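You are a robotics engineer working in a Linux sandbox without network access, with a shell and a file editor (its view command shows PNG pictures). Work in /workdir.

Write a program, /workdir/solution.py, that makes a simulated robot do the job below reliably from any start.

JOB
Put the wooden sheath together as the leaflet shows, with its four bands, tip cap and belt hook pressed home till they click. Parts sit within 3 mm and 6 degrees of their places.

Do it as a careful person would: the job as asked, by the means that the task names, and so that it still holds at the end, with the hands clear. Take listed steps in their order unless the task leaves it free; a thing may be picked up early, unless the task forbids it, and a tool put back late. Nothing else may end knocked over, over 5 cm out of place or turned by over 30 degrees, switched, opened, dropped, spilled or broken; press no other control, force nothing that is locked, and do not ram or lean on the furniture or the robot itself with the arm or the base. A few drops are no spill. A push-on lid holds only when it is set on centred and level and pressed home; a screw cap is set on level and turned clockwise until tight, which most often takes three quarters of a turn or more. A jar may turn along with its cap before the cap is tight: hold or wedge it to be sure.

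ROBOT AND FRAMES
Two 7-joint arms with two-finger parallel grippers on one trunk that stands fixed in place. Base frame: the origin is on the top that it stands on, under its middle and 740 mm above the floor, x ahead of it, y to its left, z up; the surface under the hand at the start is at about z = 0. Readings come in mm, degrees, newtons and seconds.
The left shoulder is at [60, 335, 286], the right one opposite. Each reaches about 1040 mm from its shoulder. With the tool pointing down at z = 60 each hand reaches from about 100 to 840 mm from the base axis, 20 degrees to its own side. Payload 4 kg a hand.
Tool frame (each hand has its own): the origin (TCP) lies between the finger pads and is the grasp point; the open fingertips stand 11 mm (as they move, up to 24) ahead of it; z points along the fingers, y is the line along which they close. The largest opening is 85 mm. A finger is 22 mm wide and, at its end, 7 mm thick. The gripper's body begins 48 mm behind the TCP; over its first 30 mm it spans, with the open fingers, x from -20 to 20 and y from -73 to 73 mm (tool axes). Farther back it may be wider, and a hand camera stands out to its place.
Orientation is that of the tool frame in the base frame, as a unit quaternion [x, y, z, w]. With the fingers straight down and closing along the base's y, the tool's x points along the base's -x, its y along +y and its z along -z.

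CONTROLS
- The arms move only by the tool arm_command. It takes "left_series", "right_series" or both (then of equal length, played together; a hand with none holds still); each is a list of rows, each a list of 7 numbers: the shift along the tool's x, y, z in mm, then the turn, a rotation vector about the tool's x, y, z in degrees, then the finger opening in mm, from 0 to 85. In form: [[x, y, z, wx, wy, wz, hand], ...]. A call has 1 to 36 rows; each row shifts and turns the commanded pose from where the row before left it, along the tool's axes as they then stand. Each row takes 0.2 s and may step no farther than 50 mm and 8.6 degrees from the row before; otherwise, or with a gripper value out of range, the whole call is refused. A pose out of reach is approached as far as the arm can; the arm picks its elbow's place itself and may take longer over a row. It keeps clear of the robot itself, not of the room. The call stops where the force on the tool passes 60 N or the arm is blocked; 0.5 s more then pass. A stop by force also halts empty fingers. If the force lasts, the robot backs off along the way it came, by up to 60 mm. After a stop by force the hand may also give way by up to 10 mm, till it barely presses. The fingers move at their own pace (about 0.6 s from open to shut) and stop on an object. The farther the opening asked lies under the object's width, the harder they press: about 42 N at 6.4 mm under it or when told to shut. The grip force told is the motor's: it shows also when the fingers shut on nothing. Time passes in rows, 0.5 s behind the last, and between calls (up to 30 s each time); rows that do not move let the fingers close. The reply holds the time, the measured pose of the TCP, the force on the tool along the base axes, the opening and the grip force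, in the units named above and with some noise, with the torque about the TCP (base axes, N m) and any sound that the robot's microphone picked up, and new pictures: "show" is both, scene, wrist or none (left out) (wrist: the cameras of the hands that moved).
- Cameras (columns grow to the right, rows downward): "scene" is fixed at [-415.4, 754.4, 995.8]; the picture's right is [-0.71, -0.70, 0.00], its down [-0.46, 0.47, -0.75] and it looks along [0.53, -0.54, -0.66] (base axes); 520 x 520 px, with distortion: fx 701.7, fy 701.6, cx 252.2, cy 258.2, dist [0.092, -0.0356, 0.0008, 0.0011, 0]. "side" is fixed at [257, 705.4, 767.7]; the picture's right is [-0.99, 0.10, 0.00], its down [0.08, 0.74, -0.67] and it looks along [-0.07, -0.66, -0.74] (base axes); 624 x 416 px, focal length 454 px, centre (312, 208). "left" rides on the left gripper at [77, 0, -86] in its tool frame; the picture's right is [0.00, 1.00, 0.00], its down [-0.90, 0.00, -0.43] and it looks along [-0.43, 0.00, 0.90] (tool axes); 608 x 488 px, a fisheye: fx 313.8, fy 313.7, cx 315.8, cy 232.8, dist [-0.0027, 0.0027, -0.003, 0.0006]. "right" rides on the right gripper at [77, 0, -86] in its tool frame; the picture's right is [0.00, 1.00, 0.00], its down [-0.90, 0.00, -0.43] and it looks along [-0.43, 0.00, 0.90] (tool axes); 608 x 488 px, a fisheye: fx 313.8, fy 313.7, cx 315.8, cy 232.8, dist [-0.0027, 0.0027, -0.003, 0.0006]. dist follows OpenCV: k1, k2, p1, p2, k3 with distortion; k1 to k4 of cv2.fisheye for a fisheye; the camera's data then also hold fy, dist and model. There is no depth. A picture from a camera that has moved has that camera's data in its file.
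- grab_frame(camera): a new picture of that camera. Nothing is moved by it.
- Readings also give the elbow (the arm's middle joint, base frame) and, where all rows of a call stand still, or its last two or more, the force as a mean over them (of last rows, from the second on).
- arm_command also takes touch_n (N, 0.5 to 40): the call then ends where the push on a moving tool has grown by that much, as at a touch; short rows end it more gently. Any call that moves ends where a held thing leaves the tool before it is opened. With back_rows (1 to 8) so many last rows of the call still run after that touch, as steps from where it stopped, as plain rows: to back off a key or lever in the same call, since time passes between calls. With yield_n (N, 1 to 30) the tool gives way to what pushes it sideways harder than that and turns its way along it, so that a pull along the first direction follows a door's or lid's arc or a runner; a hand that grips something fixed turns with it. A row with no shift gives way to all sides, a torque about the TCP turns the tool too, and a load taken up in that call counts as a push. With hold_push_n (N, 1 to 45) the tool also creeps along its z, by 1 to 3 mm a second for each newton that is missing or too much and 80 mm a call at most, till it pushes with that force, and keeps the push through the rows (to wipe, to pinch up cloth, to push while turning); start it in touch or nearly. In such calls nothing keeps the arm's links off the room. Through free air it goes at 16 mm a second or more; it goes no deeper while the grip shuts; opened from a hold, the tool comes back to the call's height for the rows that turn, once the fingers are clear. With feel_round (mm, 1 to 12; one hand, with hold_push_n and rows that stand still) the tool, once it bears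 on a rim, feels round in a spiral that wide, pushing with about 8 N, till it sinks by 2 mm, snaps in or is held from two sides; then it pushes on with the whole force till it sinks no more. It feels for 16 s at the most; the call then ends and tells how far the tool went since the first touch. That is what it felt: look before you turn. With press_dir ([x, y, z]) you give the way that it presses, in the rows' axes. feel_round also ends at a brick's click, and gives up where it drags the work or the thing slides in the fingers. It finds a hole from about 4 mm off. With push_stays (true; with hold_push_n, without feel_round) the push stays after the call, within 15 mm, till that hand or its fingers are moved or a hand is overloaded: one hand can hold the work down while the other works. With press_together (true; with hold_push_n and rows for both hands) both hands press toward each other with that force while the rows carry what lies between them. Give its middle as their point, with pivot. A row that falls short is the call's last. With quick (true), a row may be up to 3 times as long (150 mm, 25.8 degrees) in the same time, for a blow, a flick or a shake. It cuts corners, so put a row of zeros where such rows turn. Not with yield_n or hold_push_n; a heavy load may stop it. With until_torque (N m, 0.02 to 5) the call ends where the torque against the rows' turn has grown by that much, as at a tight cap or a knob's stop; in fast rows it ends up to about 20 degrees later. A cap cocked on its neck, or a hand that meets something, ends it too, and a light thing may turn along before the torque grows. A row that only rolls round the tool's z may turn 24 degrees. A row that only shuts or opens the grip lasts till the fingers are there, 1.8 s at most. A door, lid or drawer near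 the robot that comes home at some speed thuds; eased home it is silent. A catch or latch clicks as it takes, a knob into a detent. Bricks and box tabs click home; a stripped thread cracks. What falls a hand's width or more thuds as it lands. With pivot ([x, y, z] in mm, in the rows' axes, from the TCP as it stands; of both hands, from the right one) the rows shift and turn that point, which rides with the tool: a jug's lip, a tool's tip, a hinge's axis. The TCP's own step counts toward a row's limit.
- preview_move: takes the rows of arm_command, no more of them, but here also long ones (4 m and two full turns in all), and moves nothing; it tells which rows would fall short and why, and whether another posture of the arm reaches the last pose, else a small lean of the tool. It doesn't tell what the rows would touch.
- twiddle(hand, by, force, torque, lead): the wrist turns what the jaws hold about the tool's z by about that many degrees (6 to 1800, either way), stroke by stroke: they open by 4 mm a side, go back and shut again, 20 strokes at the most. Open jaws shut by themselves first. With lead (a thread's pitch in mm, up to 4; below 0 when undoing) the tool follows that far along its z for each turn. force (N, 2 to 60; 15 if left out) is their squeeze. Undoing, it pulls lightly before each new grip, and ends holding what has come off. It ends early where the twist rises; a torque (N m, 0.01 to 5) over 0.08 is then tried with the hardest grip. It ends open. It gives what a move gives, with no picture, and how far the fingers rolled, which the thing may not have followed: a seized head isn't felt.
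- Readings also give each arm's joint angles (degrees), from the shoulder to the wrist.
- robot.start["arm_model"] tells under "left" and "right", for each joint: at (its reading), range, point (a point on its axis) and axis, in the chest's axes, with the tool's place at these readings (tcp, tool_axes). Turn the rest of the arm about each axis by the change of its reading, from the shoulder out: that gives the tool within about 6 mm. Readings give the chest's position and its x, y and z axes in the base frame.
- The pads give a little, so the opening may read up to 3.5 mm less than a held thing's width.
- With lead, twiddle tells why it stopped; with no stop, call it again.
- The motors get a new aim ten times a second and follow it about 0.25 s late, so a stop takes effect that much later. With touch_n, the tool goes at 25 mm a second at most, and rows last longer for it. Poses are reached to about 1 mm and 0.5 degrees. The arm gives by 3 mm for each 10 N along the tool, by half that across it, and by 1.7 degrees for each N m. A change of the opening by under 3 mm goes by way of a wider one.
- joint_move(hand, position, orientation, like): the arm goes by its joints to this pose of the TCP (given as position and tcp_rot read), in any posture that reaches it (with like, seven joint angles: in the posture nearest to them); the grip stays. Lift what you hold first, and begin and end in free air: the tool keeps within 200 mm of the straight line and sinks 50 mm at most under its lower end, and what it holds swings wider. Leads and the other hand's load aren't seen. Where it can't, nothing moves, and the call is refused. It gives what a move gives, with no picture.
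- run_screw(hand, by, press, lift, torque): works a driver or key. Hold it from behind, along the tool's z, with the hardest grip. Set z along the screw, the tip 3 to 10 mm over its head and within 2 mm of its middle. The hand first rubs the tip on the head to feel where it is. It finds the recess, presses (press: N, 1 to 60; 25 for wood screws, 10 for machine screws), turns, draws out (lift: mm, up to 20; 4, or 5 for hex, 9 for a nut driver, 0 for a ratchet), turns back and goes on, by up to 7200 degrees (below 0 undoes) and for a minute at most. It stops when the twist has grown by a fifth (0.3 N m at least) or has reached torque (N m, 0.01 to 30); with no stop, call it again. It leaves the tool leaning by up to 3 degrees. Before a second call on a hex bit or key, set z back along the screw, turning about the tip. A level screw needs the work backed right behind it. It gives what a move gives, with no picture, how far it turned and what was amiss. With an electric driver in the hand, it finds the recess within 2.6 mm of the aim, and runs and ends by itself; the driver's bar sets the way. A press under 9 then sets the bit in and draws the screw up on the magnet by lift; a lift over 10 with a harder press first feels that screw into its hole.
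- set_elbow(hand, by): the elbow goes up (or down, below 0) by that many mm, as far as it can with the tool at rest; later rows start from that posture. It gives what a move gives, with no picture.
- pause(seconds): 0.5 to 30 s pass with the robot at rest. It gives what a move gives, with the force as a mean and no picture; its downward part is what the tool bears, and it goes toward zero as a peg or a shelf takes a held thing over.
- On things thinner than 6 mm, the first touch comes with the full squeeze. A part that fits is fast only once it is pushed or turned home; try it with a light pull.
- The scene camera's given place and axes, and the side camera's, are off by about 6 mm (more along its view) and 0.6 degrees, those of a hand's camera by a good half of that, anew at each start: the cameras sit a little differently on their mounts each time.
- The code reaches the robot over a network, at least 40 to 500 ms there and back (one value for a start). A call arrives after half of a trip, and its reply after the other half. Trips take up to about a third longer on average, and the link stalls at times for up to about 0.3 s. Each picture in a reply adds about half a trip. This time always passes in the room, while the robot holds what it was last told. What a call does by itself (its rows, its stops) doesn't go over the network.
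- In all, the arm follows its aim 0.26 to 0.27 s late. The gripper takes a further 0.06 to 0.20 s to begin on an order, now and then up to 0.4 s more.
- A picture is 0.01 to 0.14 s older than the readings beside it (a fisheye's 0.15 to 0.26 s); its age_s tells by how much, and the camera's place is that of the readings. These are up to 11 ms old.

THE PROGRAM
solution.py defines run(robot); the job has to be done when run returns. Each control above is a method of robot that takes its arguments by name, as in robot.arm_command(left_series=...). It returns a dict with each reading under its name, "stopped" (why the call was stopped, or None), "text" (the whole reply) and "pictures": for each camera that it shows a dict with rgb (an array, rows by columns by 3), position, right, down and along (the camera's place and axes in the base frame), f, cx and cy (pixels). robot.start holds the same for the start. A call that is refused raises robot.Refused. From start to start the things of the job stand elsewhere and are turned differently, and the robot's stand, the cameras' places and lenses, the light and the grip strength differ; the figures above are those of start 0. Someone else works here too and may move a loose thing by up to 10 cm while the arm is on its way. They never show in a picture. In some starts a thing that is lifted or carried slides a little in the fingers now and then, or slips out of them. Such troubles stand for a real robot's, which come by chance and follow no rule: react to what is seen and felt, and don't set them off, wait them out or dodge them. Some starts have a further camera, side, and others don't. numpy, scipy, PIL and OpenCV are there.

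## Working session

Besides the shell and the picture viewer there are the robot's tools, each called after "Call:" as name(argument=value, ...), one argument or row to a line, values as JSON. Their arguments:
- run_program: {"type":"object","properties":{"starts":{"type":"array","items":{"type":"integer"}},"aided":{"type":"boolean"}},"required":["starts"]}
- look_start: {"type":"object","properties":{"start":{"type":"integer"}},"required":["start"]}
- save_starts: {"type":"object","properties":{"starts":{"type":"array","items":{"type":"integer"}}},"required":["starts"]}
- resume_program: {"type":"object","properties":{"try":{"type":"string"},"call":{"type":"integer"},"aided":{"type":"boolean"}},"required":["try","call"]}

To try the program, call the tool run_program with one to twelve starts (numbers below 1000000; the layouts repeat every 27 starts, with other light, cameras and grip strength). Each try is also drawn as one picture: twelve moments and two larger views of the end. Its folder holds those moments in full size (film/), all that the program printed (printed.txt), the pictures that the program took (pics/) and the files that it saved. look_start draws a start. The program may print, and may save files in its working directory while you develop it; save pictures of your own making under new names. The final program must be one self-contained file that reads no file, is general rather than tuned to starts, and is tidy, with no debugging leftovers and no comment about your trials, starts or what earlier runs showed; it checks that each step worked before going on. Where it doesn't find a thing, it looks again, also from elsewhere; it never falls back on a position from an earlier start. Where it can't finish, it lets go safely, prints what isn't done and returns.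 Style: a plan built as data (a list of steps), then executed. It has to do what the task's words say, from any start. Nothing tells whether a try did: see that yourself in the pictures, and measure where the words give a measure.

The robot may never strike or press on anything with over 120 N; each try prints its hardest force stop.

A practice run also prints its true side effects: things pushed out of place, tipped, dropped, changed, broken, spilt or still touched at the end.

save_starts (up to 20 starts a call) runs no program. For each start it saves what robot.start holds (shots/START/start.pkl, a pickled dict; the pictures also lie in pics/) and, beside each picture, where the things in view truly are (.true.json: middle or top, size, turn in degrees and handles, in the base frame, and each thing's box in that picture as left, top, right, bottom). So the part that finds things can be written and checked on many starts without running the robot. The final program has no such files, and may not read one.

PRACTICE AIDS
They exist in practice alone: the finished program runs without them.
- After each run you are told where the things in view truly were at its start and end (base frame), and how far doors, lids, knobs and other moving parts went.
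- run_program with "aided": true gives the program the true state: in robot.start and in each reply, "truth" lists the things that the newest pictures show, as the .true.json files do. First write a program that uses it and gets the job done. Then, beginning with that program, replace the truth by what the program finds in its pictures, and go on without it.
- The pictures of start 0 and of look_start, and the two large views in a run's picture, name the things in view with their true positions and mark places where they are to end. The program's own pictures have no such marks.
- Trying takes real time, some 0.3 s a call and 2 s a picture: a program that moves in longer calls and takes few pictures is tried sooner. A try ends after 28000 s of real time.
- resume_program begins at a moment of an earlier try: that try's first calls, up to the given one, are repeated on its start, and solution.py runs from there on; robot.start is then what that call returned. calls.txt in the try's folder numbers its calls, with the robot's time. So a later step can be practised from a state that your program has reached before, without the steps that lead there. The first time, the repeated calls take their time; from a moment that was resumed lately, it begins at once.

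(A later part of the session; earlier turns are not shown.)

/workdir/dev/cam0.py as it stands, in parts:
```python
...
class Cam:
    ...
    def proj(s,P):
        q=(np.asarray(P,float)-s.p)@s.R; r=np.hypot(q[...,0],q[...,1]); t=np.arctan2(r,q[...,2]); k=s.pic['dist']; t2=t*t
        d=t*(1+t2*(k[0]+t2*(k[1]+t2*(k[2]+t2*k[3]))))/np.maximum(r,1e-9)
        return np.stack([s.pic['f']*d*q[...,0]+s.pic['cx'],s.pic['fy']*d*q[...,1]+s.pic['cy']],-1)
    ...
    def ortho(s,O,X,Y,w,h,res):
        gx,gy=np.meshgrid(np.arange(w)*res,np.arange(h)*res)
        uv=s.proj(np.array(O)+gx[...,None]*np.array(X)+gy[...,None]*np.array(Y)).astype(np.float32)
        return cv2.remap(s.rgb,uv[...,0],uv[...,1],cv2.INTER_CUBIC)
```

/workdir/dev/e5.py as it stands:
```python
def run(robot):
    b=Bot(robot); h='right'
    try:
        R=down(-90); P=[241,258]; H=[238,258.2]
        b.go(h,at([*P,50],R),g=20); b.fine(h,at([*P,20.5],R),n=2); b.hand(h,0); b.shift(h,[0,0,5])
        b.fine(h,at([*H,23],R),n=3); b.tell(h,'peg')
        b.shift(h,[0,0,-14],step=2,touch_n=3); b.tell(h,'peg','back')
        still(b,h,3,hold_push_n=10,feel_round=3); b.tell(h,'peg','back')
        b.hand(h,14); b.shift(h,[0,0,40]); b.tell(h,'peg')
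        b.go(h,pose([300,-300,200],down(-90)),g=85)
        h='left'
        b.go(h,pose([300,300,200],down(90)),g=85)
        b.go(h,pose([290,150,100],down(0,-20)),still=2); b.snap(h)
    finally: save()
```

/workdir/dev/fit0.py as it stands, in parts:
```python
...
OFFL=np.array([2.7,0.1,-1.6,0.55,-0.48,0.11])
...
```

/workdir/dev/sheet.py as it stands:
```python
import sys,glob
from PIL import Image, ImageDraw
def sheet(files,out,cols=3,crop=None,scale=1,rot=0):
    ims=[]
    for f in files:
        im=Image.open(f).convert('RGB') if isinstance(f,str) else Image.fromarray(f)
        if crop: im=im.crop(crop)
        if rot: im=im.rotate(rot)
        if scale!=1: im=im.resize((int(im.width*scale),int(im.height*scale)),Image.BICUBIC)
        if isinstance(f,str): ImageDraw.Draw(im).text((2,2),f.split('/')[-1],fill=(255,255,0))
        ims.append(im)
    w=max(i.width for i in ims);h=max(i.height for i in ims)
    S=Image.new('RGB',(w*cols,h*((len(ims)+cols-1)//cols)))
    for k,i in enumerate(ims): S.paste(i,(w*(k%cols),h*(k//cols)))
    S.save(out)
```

View /workdir/start0/pics/000_scene.png

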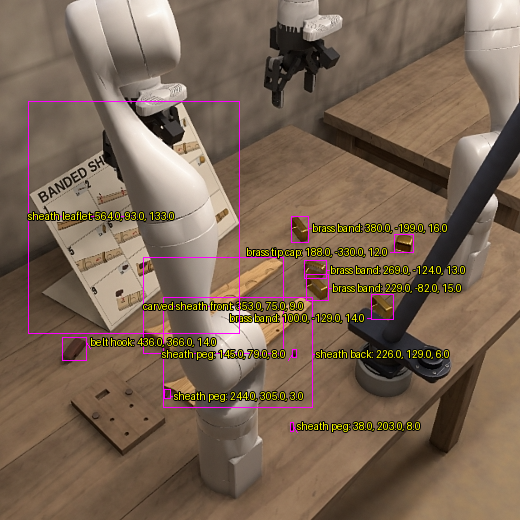

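```bash
cd /workdir && ls shots/0 shots/0/pics && cat shots/0/pics/*scene*.true.json | head -c 5000; python -c "
import pickle
s=pickle.load(open('shots/0/start.pkl','rb'))
print(s.keys()); print(s['arm_model']); print({k:v for k,v in s['pictures']['left'].items() if k!='rgb'})"
```

```text
shots/0:
pics
start.pkl

shots/0/pics:
000_left.json
000_left.png
000_left.true.json
000_right.json
000_right.png
000_right.true.json
000_scene.json
000_scene.png
000_scene.true.json
000_side.json
000_side.png
000_side.true.json
{"time_s": 0.0, "things": [{"name": "sheath back", "centre": [226.0, 129.0, 6.0], "size": [11.0, 73.0, 342.0], "yaw": -103.0, "tilt": 90, "foot_top_z": [0.0, 11.0], "box": [163, 297, 312, 407]}, {"name": "carved sheath front", "centre": [353.0, 75.0, 9.0], "size": [342.0, 73.0, 18.0], "yaw": -89.0, "tilt": 0, "foot_top_z": [0.0, 19.0], "box": [143, 257, 283, 353]}, {"name": "sheath peg", "centre": [38.0, 203.0, 8.0], "size": [6.0, 6.0, 16.0], "yaw": -44.0, "tilt": 0, "foot_top_z": [0.0, 16.0], "box": [290, 422, 293, 431]}, {"name": "sheath peg", "centre": [145.0, 79.0, 8.0], "size": [6.0, 6.0, 16.0], "yaw": -145.0, "tilt": 0, "foot_top_z": [0.0, 16.0], "box": [292, 349, 296, 357]}, {"name": "sheath peg", "centre": [244.0, 305.0, 3.0], "size": [6.0, 6.0, 16.0], "yaw": -151.0, "tilt": 90, "foot_top_z": [-1.0, 7.0], "box": [164, 389, 170, 398]}, {"name": "sheath peg", "centre": [215.0, 176.0, 19.0], "size": [6.0, 6.0, 16.0], "yaw": 76.0, "tilt": 0, "foot_top_z": [11.0, 27.0]}, {"name": "brass band", "centre": [380.0, -199.0, 16.0], "size": [32.0, 58.0, 15.0], "yaw": 70.0, "tilt": 90, "foot_top_z": [0.0, 32.0], "box": [291, 216, 308, 242]}, {"name": "brass band", "centre": [229.0, -82.0, 15.0], "size": [30.0, 53.0, 15.0], "yaw": -101.0, "tilt": 90, "foot_top_z":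 [0.0, 30.0], "box": [306, 274, 328, 300]}, {"name": "brass band", "centre": [100.0, -129.0, 14.0], "size": [28.0, 48.0, 15.0], "yaw": -100.0, "tilt": 90, "foot_top_z": [0.0, 28.0], "box": [371, 294, 393, 319]}, {"name": "brass band", "centre": [269.0, -124.0, 13.0], "size": [26.0, 43.0, 15.0], "yaw": -116.0, "tilt": 90, "foot_top_z": [0.0, 27.0], "box": [304, 260, 326, 278]}, {"name": "brass tip cap", "centre": [188.0, -330.0, 12.0], "size": [25.0, 36.0, 35.0], "yaw": 101.0, "tilt": 90, "foot_top_z": [0.0, 25.0], "box": [394, 234, 413, 252]}, {"name": "belt hook", "centre": [436.0, 366.0, 14.0], "size": [51.0, 18.0, 27.0], "yaw": 112.0, "tilt": 0, "foot_top_z": [0.0, 27.0], "box": [62, 337, 86, 360]}, {"name": "sheath leaflet", "centre": [564.0, 93.0, 133.0], "size": [420.0, 193.0, 265.0], "yaw": -81.0, "tilt": 0, "foot_top_z": [0.0, 265.0], "box": [28, 101, 239, 333]}]}dict_keys(['stopped', 'text', 'time', 'left_position', 'left_tcp_rot', 'left_force', 'left_ft_torque', 'left_gripper_width', 'left_grasp_force', 'left_joint angles', 'left_elbow', 'right_position', 'right_tcp_rot', 'right_force', 'right_ft_torque', 'right_gripper_width', 'right_grasp_force', 'right_joint angles', 'right_elbow', 'chest position', 'chest axes', 'pictures', 'arm_model'])
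{'left': {'at': [-4.7, 17.43, -39.53, 86.1, 11.15, 80.46, 144.6], 'range': [[-175.0, 175.0], [-126.0, 126.0], [-175.0, 175.0], [2.0, 145.0], [-175.0, 175.0], [-117.0, 117.0], [-175.0, 175.0]], 'point': [[60.0, 330.0, -128.3], [59.6, 335.4, 0.0], [121.9, 346.9, 200.8], [181.2, 346.8, 402.7], [345.4, 222.6, 369.4], [430.4, 162.0, 351.8], [430.3, 161.8, 184.4]], 'axis': [[0.0, 0.0, -1.0], [-0.082, 0.9966, 0.0], [0.2986, 0.0246, 0.9541], [0.542, 0.8185, -0.1907], [0.8041, -0.571, -0.1657], [0.579, 0.8153, 0.0], [0.0001, 0.0, -1.0]], 'slides': [False, False, False, False, False, False, False], 'tcp': [430.3, 161.8, 42.3], 'tool_axes': [[-1.0, -0.0003, -0.0001], [-0.0003, 1.0, 0.0], [0.0001, 0.0, -1.0]]}, 'right': {'at': [-29.79, 22.2, -71.4, 88.95, 21.11, 84.02, 137.5], 'range': [[-175.0, 175.0], [-126.0, 126.0], [-175.0, 175.0], [2.0, 145.0], [-175.0, 175.0], [-117.0, 117.0], [-175.0, 175.0]], 'point': [[60.0, -330.0, -128.3], [57.3, -334.7, 0.0], [123.1, -379.7, 194.8], [188.3, -414.6, 391.9], [337.2, -270.0, 372.6], [414.8, -198.6, 361.6], [414.7, -198.4, 194.2]], 'axis': [[0.0, 0.0, 1.0], [0.4968, 0.8679, 0.0], [-0.3279, 0.1877, -0.9259], [-0.6031, 0.7128, 0.358], [-0.7331, -0.6722, 0.1036], [-0.6759, 0.737, -0.0002], [-0.0006, -0.0003, 1.0]], 'slides': [False, False, False, False, False, False, False], 'tcp': [414.8, -198.4, 52.1], 'tool_axes': [[-1.0, -0.0004, -0.0006], [-0.0004, 1.0, 0.0003], [0.0006, 0.0003, -1.0]]}}
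{'position': array([353. , 162.5, 414.7]), 'right': array([-1.e-03,  1.e+00, -3.e-04]), 'down': array([0.902 , 0.001 , 0.4317]), 'along': array([ 4.317e-01,  1.000e-04, -9.020e-01]), 'f': 313.8, 'cx': 315.8, 'cy': 232.8, 'fy': 313.7, 'dist': array([-0.0027,  0.0027, -0.003 ,  0.0006]), 'model': 'fisheye', 'age_s': 0.199}
```

```bash
cd /workdir && python -c "
import pickle,sys
sys.path.insert(0,'dev')
from sheet import sheet
L=pickle.load(open('runs/004_start0/log.pkl','rb'))
for i,l in enumerate(L): print(i,l['hand'],l['T'][:3,3].round(0),l['pic']['position'],l['pic']['along'])
sheet([l['pic']['rgb'] for l in L][:12],'pics/a.png',3)
"
```

```text
0 left [340. 130. 189.] [234.7 114.2 235.4] [ 0.7621  0.1236 -0.6355]
1 left [400. 200. 180.] [295.  183.3 226.8] [ 0.7618  0.1234 -0.636 ]
2 left [420.  -1. 180.] [314.8 -17.5 226.3] [ 0.762   0.1244 -0.6356]
3 left [273. 250.  93.] [229.3 250.1 200.6] [ 0.1004  0.0032 -0.9949]
4 left [250. 129.  93.] [207.1 129.9 200.4] [ 9.420e-02 -2.000e-04 -9.956e-01]
5 left [225.  11.  92.] [182.5  11.1 200.1] [ 9.430e-02  1.000e-04 -9.956e-01]
6 left [378. -40. 101.] [334.9 -39.  208.9] [ 9.390e-02 -1.000e-04 -9.956e-01]
7 left [377.  75. 100.] [332.9  75.6 207.8] [ 0.102  -0.0042 -0.9948]
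8 left [377. 201. 101.] [333.7 201.6 208.4] [ 0.0961  0.0028 -0.9953]
9 left [460. 366.  96.] [417.5 366.2 203.9] [ 9.370e-02 -4.000e-04 -9.957e-01]
10 left [405. 354.  92.] [309.6 316.  147. ] [ 0.6623  0.2668 -0.7002]
11 left [423. 397.  92.] [383.6 491.9 147.7] [ 0.2746 -0.6588 -0.7004]
12 left [440. 333.  93.] [457.5 233.2 148. ] [-0.1244  0.7005 -0.7027]
13 left [312. 400.  95.] [269.5 400.1 202.7] [ 0.0958 -0.0064 -0.9954]
14 right [ 405. -198.   92.] [ 363.4 -198.2  200.1] [ 9.350e-02 -6.000e-04 -9.957e-01]
15 right [ 351. -189.   92.] [ 256.1 -154.8  147.2] [ 0.6758 -0.2393 -0.6972]
16 right [ 370. -228.   91.] [ 335.5 -323.7  145.9] [ 0.2457  0.6715 -0.6991]
17 right [ 212. -330.   90.] [ 170.9 -330.3  198.2] [ 0.0934 -0.004  -0.9957]
18 right [ 208. -325.   89.] [ 158.  -306.2  191.7] [ 0.1813 -0.1129 -0.9769]
19 right [ 208. -326.   89.] [ 156.4 -312.2  191.6] [ 0.1971 -0.0821 -0.9769]
```

View /workdir/pics/a.png

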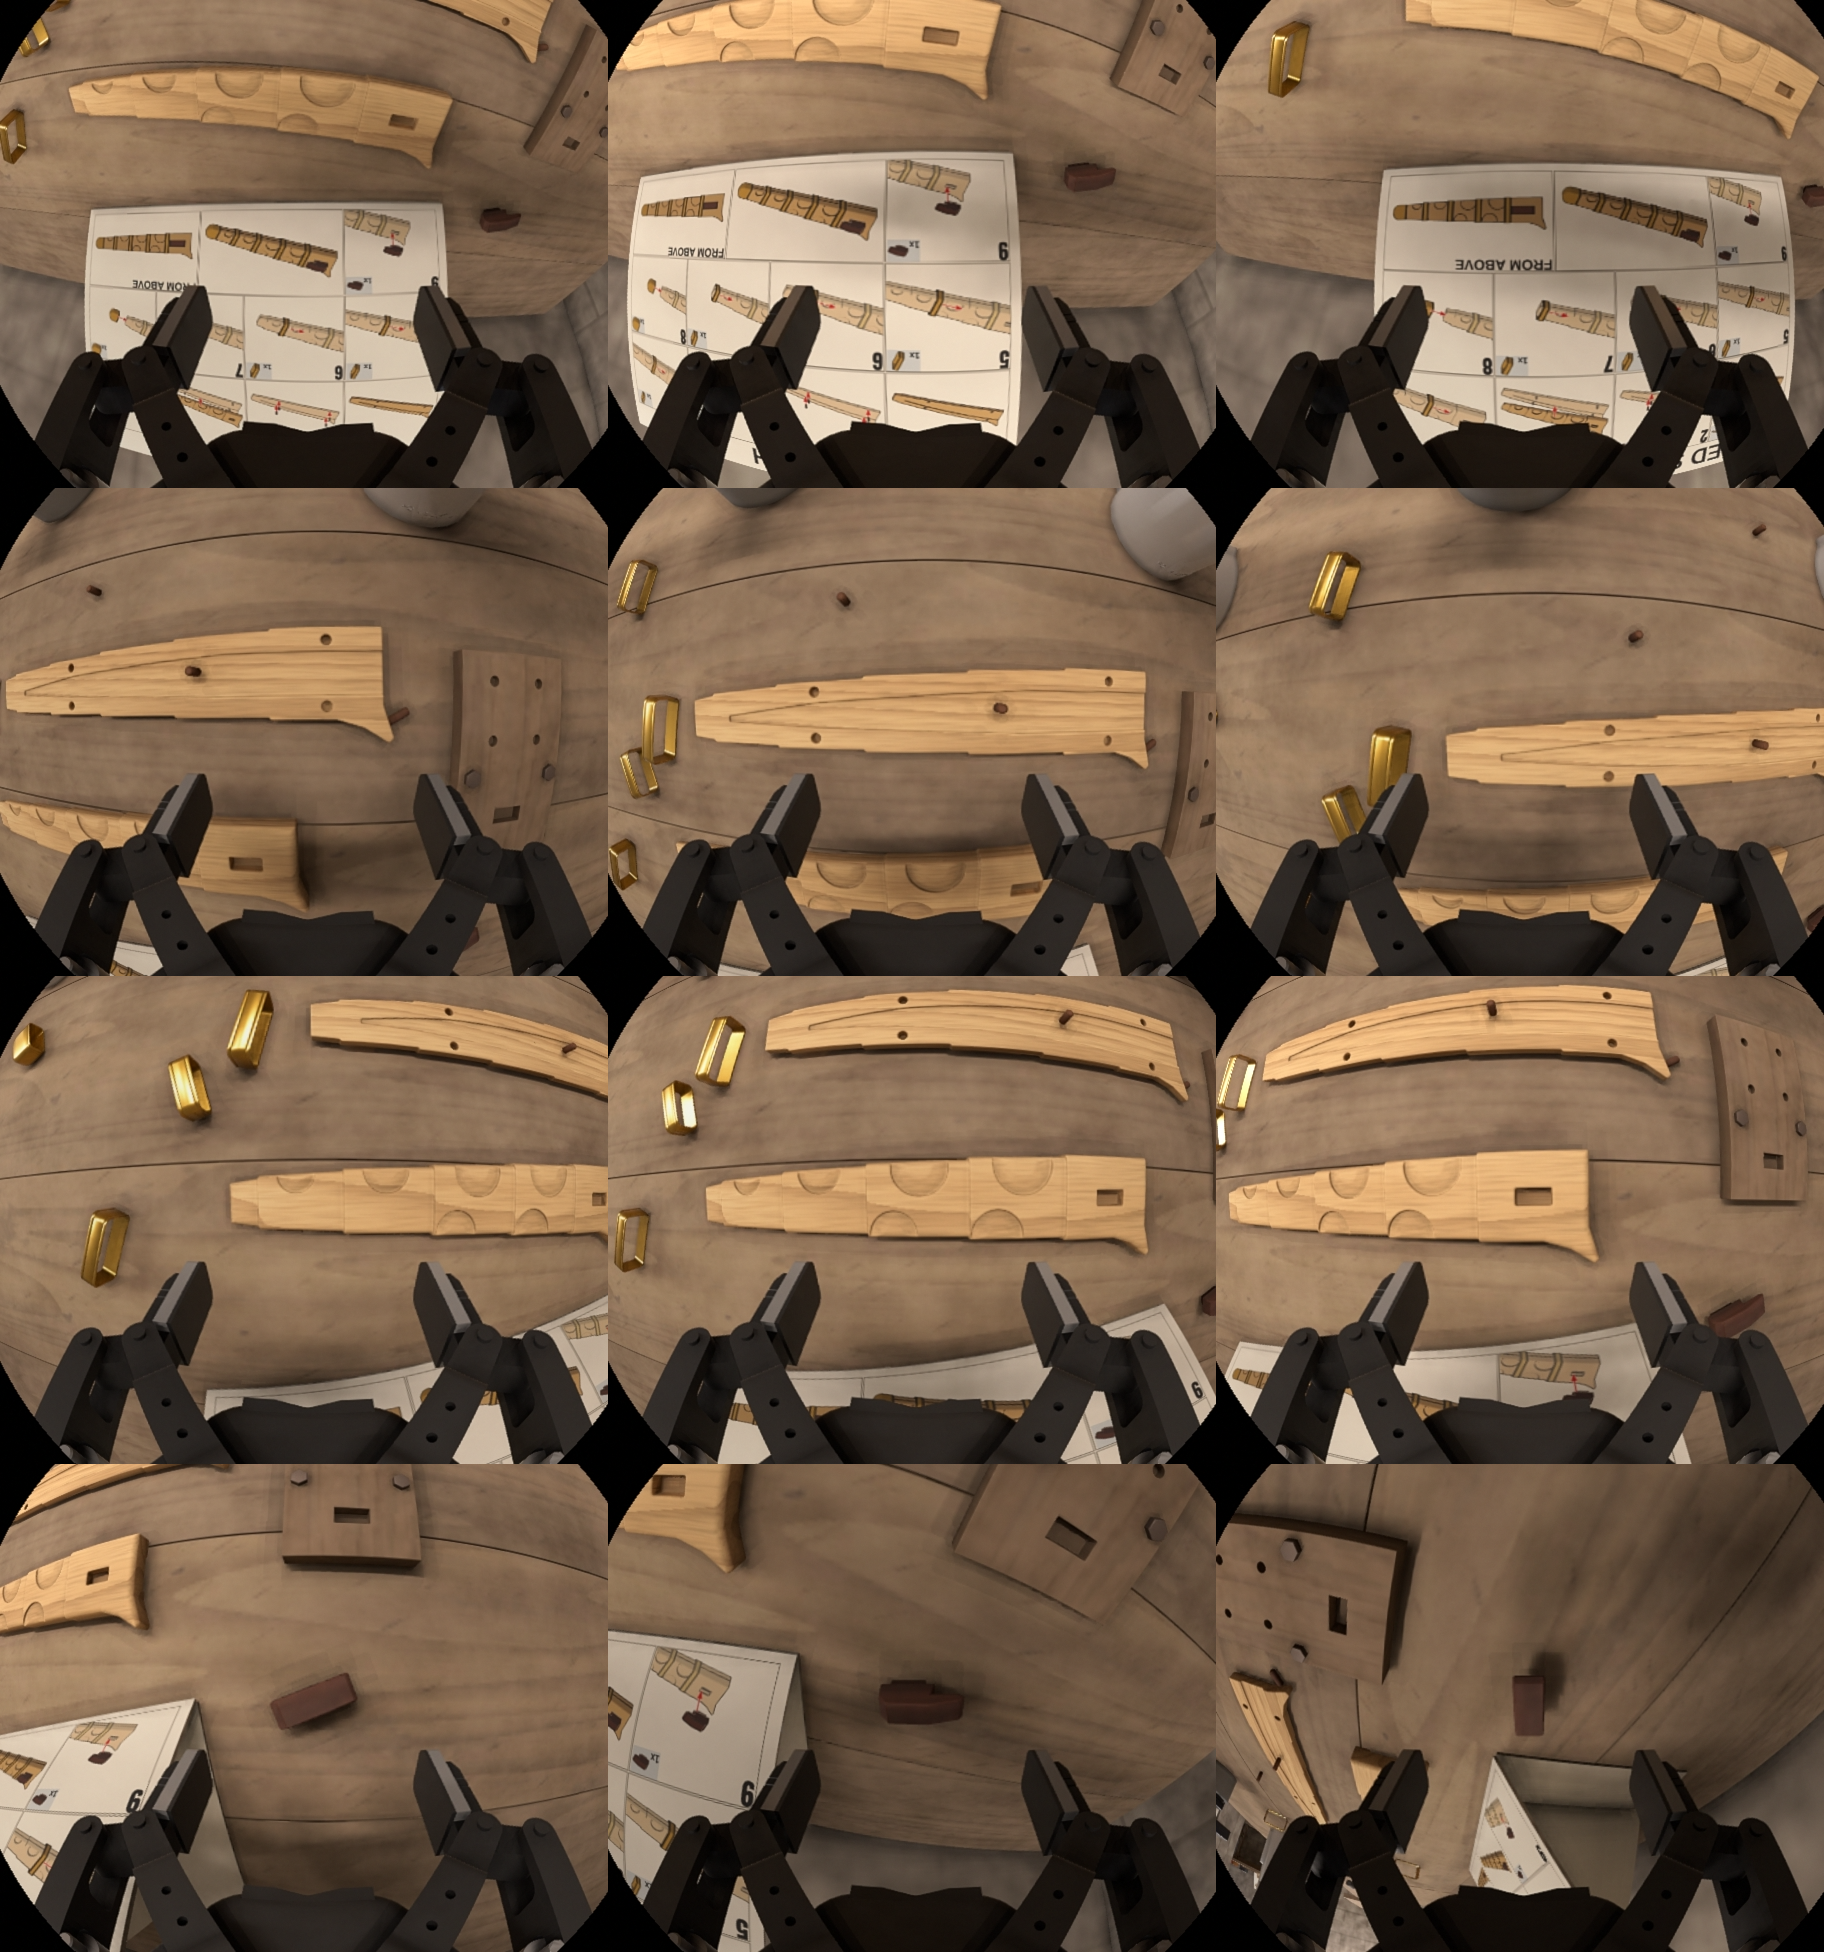

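```bash
cd /workdir && cat > dev/lay.py <<'E'
import json,glob,numpy as np,pickle
def truth(s):
    out={}
    for f in sorted(glob.glob(f'/workdir/shots/{s}/pics/*.true.json')):
        for t in json.load(open(f))['things']:
            out[(t['name'],tuple(t['centre']))]=t
    return list(out.values())
if __name__=='__main__':
    import cv2
    S=np.full((5*330,6*310,3),255,np.uint8)
    for s in range(27):
        oy,ox=(s//6)*330,(s%6)*310
        px=lambda p:(int(ox+155-p[1]*.28),int(oy+300-p[0]*.28))
        cv2.rectangle(S,(ox,oy),(ox+309,oy+329),(200,200,200)); cv2.putText(S,str(s),(ox+4,oy+18),0,.6,(0,0,0),2)
        for c,r in(((0,0),48),((60,330),50),((60,-330),50)): cv2.circle(S,px(c),int(r*.28),(120,120,120),1)
        for t in truth(s):
            c=np.array(t['centre']); n=t['name']; y=np.radians(t['yaw']); X=np.array([np.cos(y),np.sin(y),0]); Y=np.array([-X[1],X[0],0])
            box=lambda a,b,col:cv2.polylines(S,[np.array([px(c+i*a*X+j*b*Y) for i,j in((1,1),(1,-1),(-1,-1),(-1,1))])],True,col,1)
            if 'leaflet' in n: box(210,96,(255,0,0)); cv2.line(S,px(c+210*X+96*Y),px(c-210*X+96*Y),(255,0,0),3)
            elif 'front' in n: box(171,30,(0,140,255)); cv2.circle(S,px(c-150*X),3,(0,0,0))
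            elif 'back' in n: box(171,30,(0,200,0))
            elif 'peg' in n: cv2.circle(S,px(c),2,(0,0,255) if t['tilt']<45 else (255,0,255),-1)
            elif 'band' in n: cv2.putText(S,str({58:1,53:2,48:3,43:4}[int(max(t['size']))]),(px(c)[0]-5,px(c)[1]+5),0,.45,(0,100,160),1)
            elif 'cap' in n: cv2.putText(S,'c',(px(c)[0]-5,px(c)[1]+5),0,.5,(0,100,160),1)
            else: box(25,9,(0,0,120))
    cv2.imwrite('pics/a.png',S)
E
python dev/lay.py
```

```text
(no output)
```

View /workdir/pics/a.png

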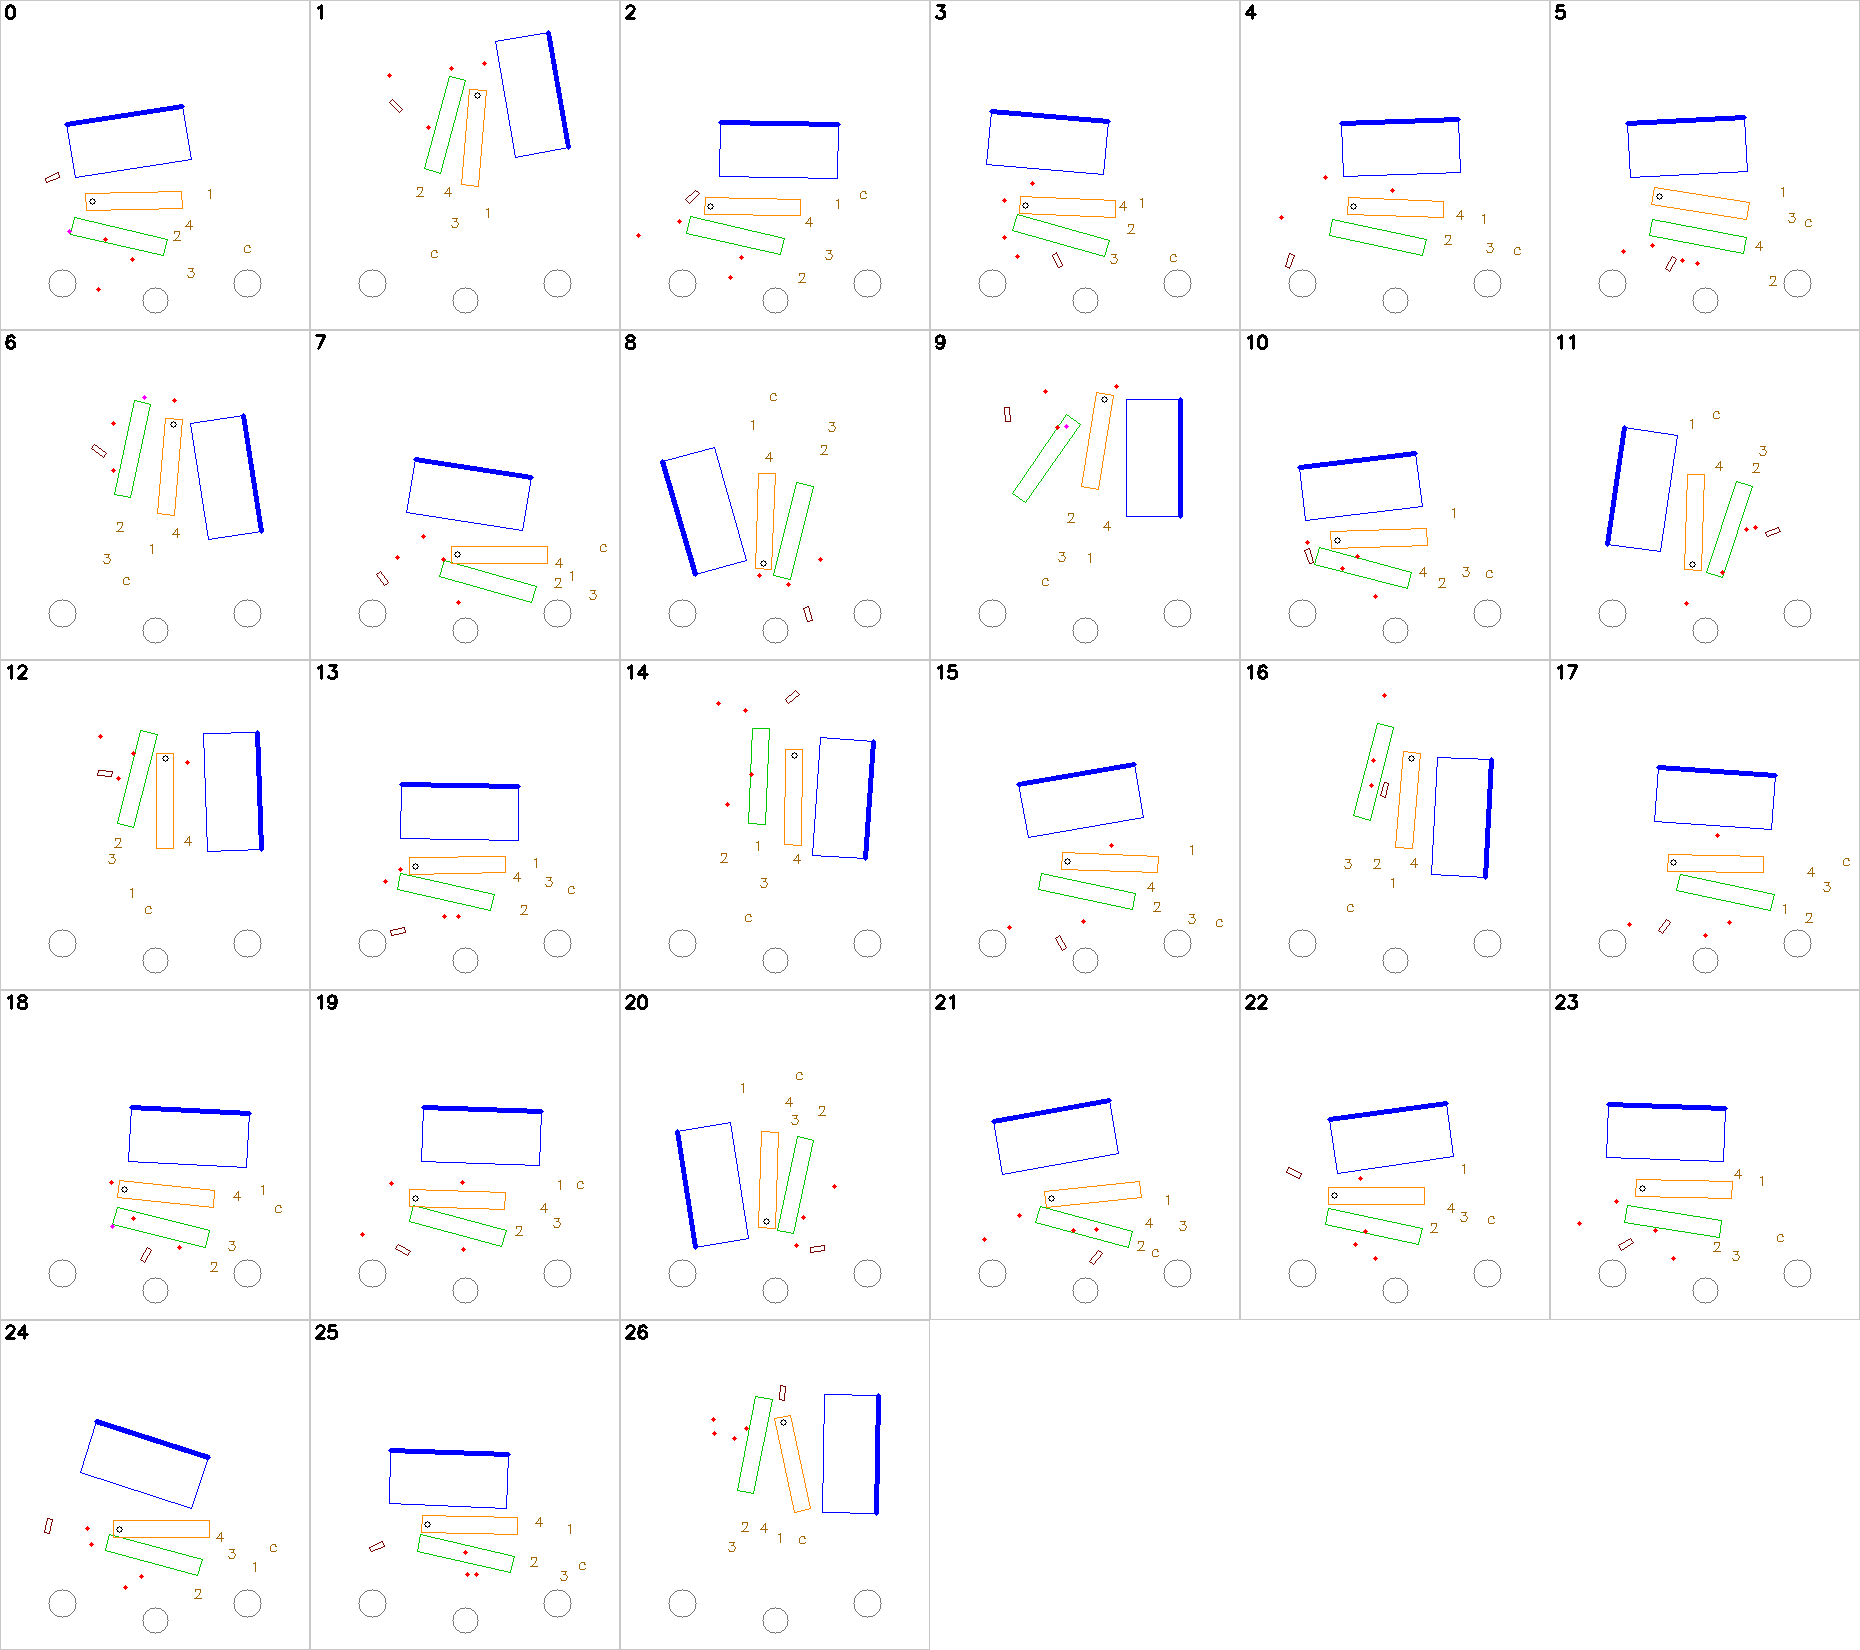

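```bash
cd /workdir && cat > dev/h0.py <<'E'
import sys; sys.path.insert(0,'dev')
from fit0 import *
from sheet import sheet
L=pickle.load(open('runs/004_start0/log.pkl','rb')); cams=[Cam(l['pic'],OFFL) for l in L if l['hand']=='left']
y=np.radians(112); X=np.array([np.cos(y),np.sin(y),0]); Y=np.array([-X[1],X[0],0]); Z=np.array([0,0,1.]); C=np.array([436,366,0.])
ims=[]
def grid(im,x0,y0):
    im=(255*(im/255.)**.6).astype(np.uint8).copy()
    for k in range(0,im.shape[1],80): im[::4,k]=(0,255,255)
    for k in range(0,im.shape[0],80): im[k,::4]=(0,255,255)
    return im
ims.append(grid(cams[9].ortho(C-40*X+30*Y+27*Z,X,-Y,640,480,.125),0,0))
for i in (10,0,1):
    print((cams[i].p-C)@np.stack([X,Y,Z],1))
    ims.append(grid(cams[i].ortho(C-40*X+9*Y+40*Z,X,-Z,640,480,.125),0,0))
for i in (11,12):
    print((cams[i].p-C)@np.stack([X,Y,Z],1))
    u,v=cams[i].proj(C+14*Z); ims.append(cv2.resize((255*(cams[i].rgb[int(v)-45:int(v)+45,int(u)-60:int(u)+60]/255.)**.6).astype(np.uint8),(640,480),interpolation=cv2.INTER_CUBIC))
sheet(ims,'pics/a.png',3)
E
python dev/h0.py; grep -l -- "-55" dev/e*.py; grep -n -B3 -A12 -- "-55" dev/e5.py dev/e4.py dev/e3.py | head -60
```

```text
[  3.69198566 136.99260307 148.19509706]
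[-155.16584909  281.50750633  236.50119004]
[-113.68619481  199.71207543  227.90157238]
[137.44404277  -1.26568192 148.91163899]
[-131.66635559   32.67459315  149.20016909]
dev/e4.py
dev/e4.py-19-        b.go(h,at(P+[0,0,30],down(-61)),g=16); b.fine(h,at(P+[0,0,5],down(-61)),n=2); b.shift(h,[0,0,-8],step=1,touch_n=3); b.shift(h,[0,0,.7]); b.hand(h,0); b.shift(h,[0,0,50]); b.tell(h,'peg')
dev/e4.py-20-        b.go(h,at([340,-330,50],down(-90))); b.shift(h,[0,0,-45]); b.shift(h,[0,0,-8],step=1,touch_n=3); b.hand(h,16); b.shift(h,[0,0,50]); b.tell(h,'peg')
dev/e4.py-21-        r=b.snap(h); P=[t['centre'] for t in r['truth'] if 'peg' in t['name'] and t['centre'][1]<-200][0]
dev/e4.py:22:        R=down(-90,-55); A=np.array([P[0],P[1]-5.5,0])
dev/e4.py-23-        b.go(h,at(A+[0,0,30],R,-11)); b.fine(h,at(A+[0,0,5],R,-11),n=2); b.shift(h,[0,0,-8],step=1,touch_n=3); b.shift(h,[0,0,.5]); b.snap(h); b.hand(h,0); b.shift(h,[0,0,50]); b.tell(h,'peg')
dev/e4.py-24-        b.go(h,at([340,-200,120],down(-180,35),-11)); b.tell(h,'peg')
dev/e4.py-25-        H=np.array([237.2,258.1,0])+[2.5,0,0]
dev/e4.py-26-        b.go(h,at(H+[0,0,60],down(-180,35),-11)); b.fine(h,at(H+[0,0,28],down(-180,35),-11),n=3); b.tell(h,'peg')
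dev/e4.py-27-        b.shift(h,[0,0,-14],step=2,touch_n=5); b.tell(h,'peg'); b.hand(h,14); b.shift(h,[0,0,40]); b.tell(h,'peg','back')
dev/e4.py-28-        b.go(h,pose([300,0,200],down(-90)))
dev/e4.py-29-        b.snap(h)
dev/e4.py-30-    finally: save()
```

View /workdir/pics/a.png

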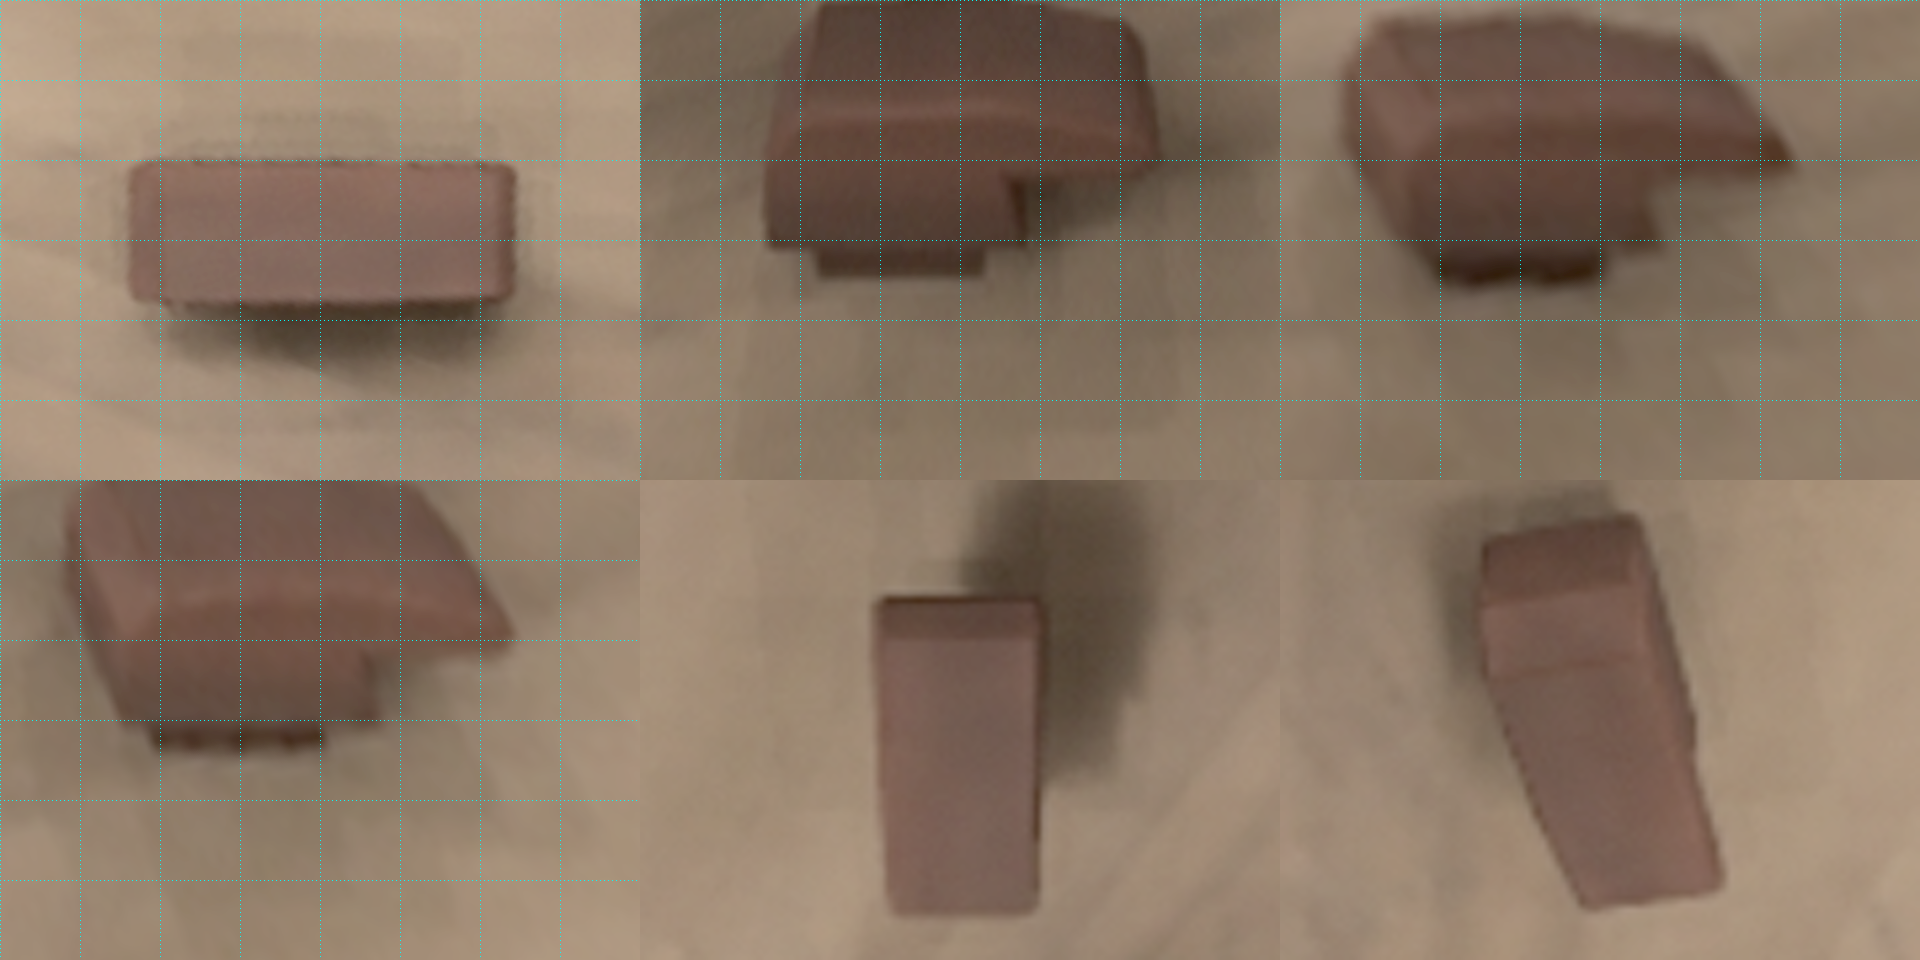

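```bash
mkdir -p /workdir/src && cd /workdir && cat > dev/k1.py <<'E'
import pickle,glob,numpy as np
from scipy.spatial.transform import Rotation as Rot
np.set_printoptions(suppress=True,linewidth=160,precision=0)
def unit(v): return v/np.linalg.norm(v,axis=-1,keepdims=True)
dot=lambda a,b:(a*b).sum(-1)
def posture(s,p,R,sw):
    z=R[:,2]; w=p-309.5*z; S=np.array([60,335*s,286]); d=np.linalg.norm(w-S); u=(w-S)/d
    level=unit(np.cross([0,0,1],u)); high=np.cross(u,level); al=(421**2-314**2+d*d)/(2*d)
    out=high*np.cos(np.radians(sw))+s*level*np.sin(np.radians(sw))
    e=S+u*al+out*np.sqrt(max(421**2-al*al,0)); f=unit(w-e); hinge=np.cross(out,u)
    q5=np.degrees(np.arctan2(z@hinge,z@np.cross(hinge,f)))
    ax=unit(np.cross(f,z))
    q7=np.degrees(np.arctan2(ax@R[:,0],-ax@R[:,1]))
    return d,np.degrees(np.arccos(f@z)),q5,q7,level,high,S
rows=[]
for f in sorted(glob.glob('runs/*/arm.pkl')):
  for a in pickle.load(open(f,'rb')):
    for h,s in(('left',1),('right',-1)):
        R=Rot.from_quat(a[h+'_tcp_rot']).as_matrix(); p=np.array(a[h+'_position']); q=np.array(a[h+'_joint angles'])
        d,q6,q5,q7,level,high,S=posture(s,p,R,15); E=np.array(a[h+'_elbow'])-S; sw=s*np.degrees(np.arctan2(E@level,E@high))
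        _,q6t,q5t,q7t,*_=posture(s,p,R,sw)
        rows.append((s,*p,d,sw,q[4],-s*q5t,-s*q5,q[5],q6t,q6,q[6],-s*q7t,-s*q7))
rows=np.array(rows); _,i=np.unique((rows[:,[0,1,2,3,12]]/[1,100,100,120,50]).round(),axis=0,return_index=True)
print('s x y z d swivel | q5 true,model | q6 | q7'); print(rows[i][::2])
E
python dev/k1.py
```

```text
s x y z d swivel | q5 true,model | q6 | q7
[[  -1.  194. -342.   45.  232.   61.   58.  -57.   -0.   48.   48.   21. -108. -111.  -37.]
 [  -1.  196. -341.   99.  248.   82.   49.  -46.    3.   68.   67.   36. -116. -119.  -37.]
 [  -1.  250. -103.  146.  242.    3.  -56.   56.   22.   20.   18.   11.  -78.  -80. -117.]
 [  -1.  190.  -97.  184.  238.  -36.  -59.   61.    3.   53.   52.   19.  -75.  -76. -152.]
 [  -1.  237.  312.   55.  676.   23.   22.  -24.  -16.   71.   72.   71.   34.   34.   37.]
 [  -1.  240.  313.   75.  680.   24.   22.  -24.  -15.   73.   75.   73.   35.   34.   38.]
 [  -1.  340. -357.   73.  395.   50.    8.   -7.   29.   51.   50.   57.  116.  116.  156.]
 [  -1.  338. -330.   26.  282.    8.   30.  -35.  -55.   12.   12.   18.   60.   53.   33.]
 [  -1.  298. -300.  200.  329.    0.   -0.    0.  -14.   51.   51.   53.   83.   82.   63.]
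 [  -1.  275. -148.   54.  267.   27.    4.  -13.   48.    9.    9.   13.  -93. -104.  -41.]
 [  -1.  350.  -95.  205.  366.   -0.  -36.   36.   16.   44.   43.   37.  -83.  -85. -106.]
 [  -1.  350.    9.   81.  366.    9.  -48.   45.   24.   15.   15.   11.  -81.  -84. -104.]
 [  -1.  298.   -1.  201.  467.   14.   14.  -14.  -16.   58.   59.   59.   51.   50.   49.]
 [  -1.  349.   50.  146.  408.    1.  -40.   38.    8.   28.   28.   23.  -98. -100. -128.]
 [  -1.  265.  258.   73.  707.   17.  -15.   13.   15.   92.   93.   93.  -59.  -60.  -59.]
 [  -1.  380. -289.  150.  367.   -0.   -2.    1.  -19.   42.   42.   45.  -95.  -97. -119.]
 [  -1.  378. -204.   25.  310.    6.  -26.   12.  -47.    8.    7.   10. -104. -118. -177.]
 [  -1.  386. -214.  114.  345.   65.   55.  -54.   22.   47.   47.   31. -151. -152.  -73.]
 [  -1.  370. -220.  101.  274.   11.  -54.   55.   45.   15.   14.   11.  -63.  -64.  -74.]
 [  -1.  384. -202.  212.  389.   16.  -15.   15.   16.   49.   49.   49.  -85.  -86.  -85.]
 [  -1.  370. -135.   36.  347.    5.  -15.   14.  -21.   16.   16.   17. -101. -102. -137.]
 [  -1.  351.  -96.  166.  347.    1.  -42.   41.   19.   37.   36.   29.  -76.  -77. -100.]
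 [  -1.  385. -135.  195.  386.   17.  -15.   14.   17.   41.   40.   41.  -94.  -96.  -94.]
 [  -1.  350.  -31.   81.  345.   11.  -48.   46.   32.   14.   14.   11.  -75.  -79.  -92.]
 [  -1.  386.   27.  197.  446.   18.   -7.    5.   10.   36.   36.   36. -122. -125. -120.]
 [  -1.  371.  101.   26.  493.   -1.  -18.   14.  -17.   30.   30.   30. -126. -129. -156.]
 [  -1.  370.   87.  104.  496.   -1.  -15.   12.  -14.   40.   40.   40. -128. -131. -153.]
 [  -1.  383.   50.  240.  486.   24.    4.   -4.    8.   46.   46.   46. -133. -134. -124.]
 [   1.   38.  200.   66.  274.   13.   14.  -14.  -16.   37.   38.   38.  -23.  -23.  -26.]
 [   1.  145.   79.   34.  275.    8.   33.  -36.  -53.   12.   14.   18.   75.   71.   54.]
 [   1.  145.   79.   64.  285.    9.   21.  -24.  -37.   20.   21.   24.   -3.   -7.  -21.]
 [   1.  204.   61.   48.  319.    9.   23.  -25.  -37.   21.   22.   25.    4.    2.  -11.]
 [   1.  204.   62.   47.  318.   12.   31.  -32.  -37.   22.   23.   24.   87.   86.   80.]
 [   1.  234.   60.   80.  340.   67.   69.  -68.  -29.   71.   72.   31.   50.   49.   93.]
 [   1.  215.  176.   44.  289.    8.   30.  -31.  -41.   29.   30.   34.    4.    2.  -10.]
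 [   1.  215.  177.   75.  296.    8.   25.  -25.  -34.   35.   36.   40.    9.    8.   -3.]
 [   1.  216.  177.   71.  242.   14.   39.  -40.  -41.   20.   21.   21.   94.   91.   90.]
 [   1.  196.  256.   85.  263.    7.   29.  -29.  -36.   40.   41.   45.    4.    2.   -7.]
 [   1.  346.   40.   72.  423.   22.   33.  -33.  -24.   41.   42.   39.   13.   12.   21.]
 [   1.  345.   89.   24.  381.   20.   41.  -41.  -34.   30.   31.   28.   10.    8.   16.]
 [   1.  345.   89.   84.  392.   22.   34.  -34.  -25.   39.   40.   37.   16.   15.   24.]
 [   1.  290.  150.  100.  398.   53.   40.  -38.   -4.   65.   65.   51.  103.  102.  142.]
 [   1.  329.  119.  200.  412.   13.   14.  -14.  -15.   55.   55.   55.  127.  126.  124.]
 [   1.  290.  151.  100.  397.   54.   40.  -39.   -4.   65.   65.   51.  103.  102.  142.]
 [   1.  299.  300.  200.  330.    9.   10.   -9.  -14.   52.   52.   53.   72.   70.   63.]
 [   1.  300.  450.  201.  346.   23.   23.  -21.  -14.   55.   55.   53.   90.   88.   98.]
 [   1.  370.   40.   37.  433.   22.   36.  -36.  -26.   38.   38.   35.   14.   13.   22.]
 [   1.  351.  126.   25.  300.   24.  -54.  -71.   90.    1.    0.    9.  -51. -176.  -16.]
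 [   1.  386.  157.   59.  348.    1.  -34.   33.   -7.   22.   22.   19.  -76.  -78. -117.]
 [   1.  385.  154.   85.  339.    9.  -41.   40.   28.   25.   24.   21.  -62.  -64.  -76.]
 [   1.  380.  289.   35.  328.   13.   34.  -36.  -39.   22.   23.   24.  139.  136.  132.]]
```

```bash
cd /workdir && cat > dev/w0.py <<'E'
import sys; sys.path.insert(0,'dev')
import pickle,numpy as np,cv2
from sheet import sheet
ims=[]
for s in (0,2,7,13,24,18,1,6,9,26,8,11):
    p=pickle.load(open(f'shots/{s}/start.pkl','rb'))['pictures']; out=[]
    gx,gy=np.meshgrid(np.arange(1300,-300,-4.),np.arange(900,-900,-4.),indexing='ij'); P=np.stack([gx,gy,0*gx],-1)
    c=p['scene']; q=(P-c['position'])@np.stack([c['right'],c['down'],c['along']],1); x=q[...,:2]/q[...,2:]; r2=(x*x).sum(-1,keepdims=True); k=c['dist']
    x=x*(1+k[0]*r2+k[1]*r2*r2); uv=(x*c['f']+[c['cx'],c['cy']]).astype(np.float32); im=cv2.remap(c['rgb'],uv,None,cv2.INTER_LINEAR)
    im[::3,(gy[0]%200==100)]=(0,255,255); im[(gx[:,0]%200==100),::3]=(0,255,255); cv2.circle(im,(225,325),4,(255,0,0),-1); cv2.putText(im,str(s),(5,20),0,.7,(255,255,0),2); ims.append(im)
sheet(ims,'pics/a.png',4)
E
python dev/w0.py
```

```text
(no output)
```

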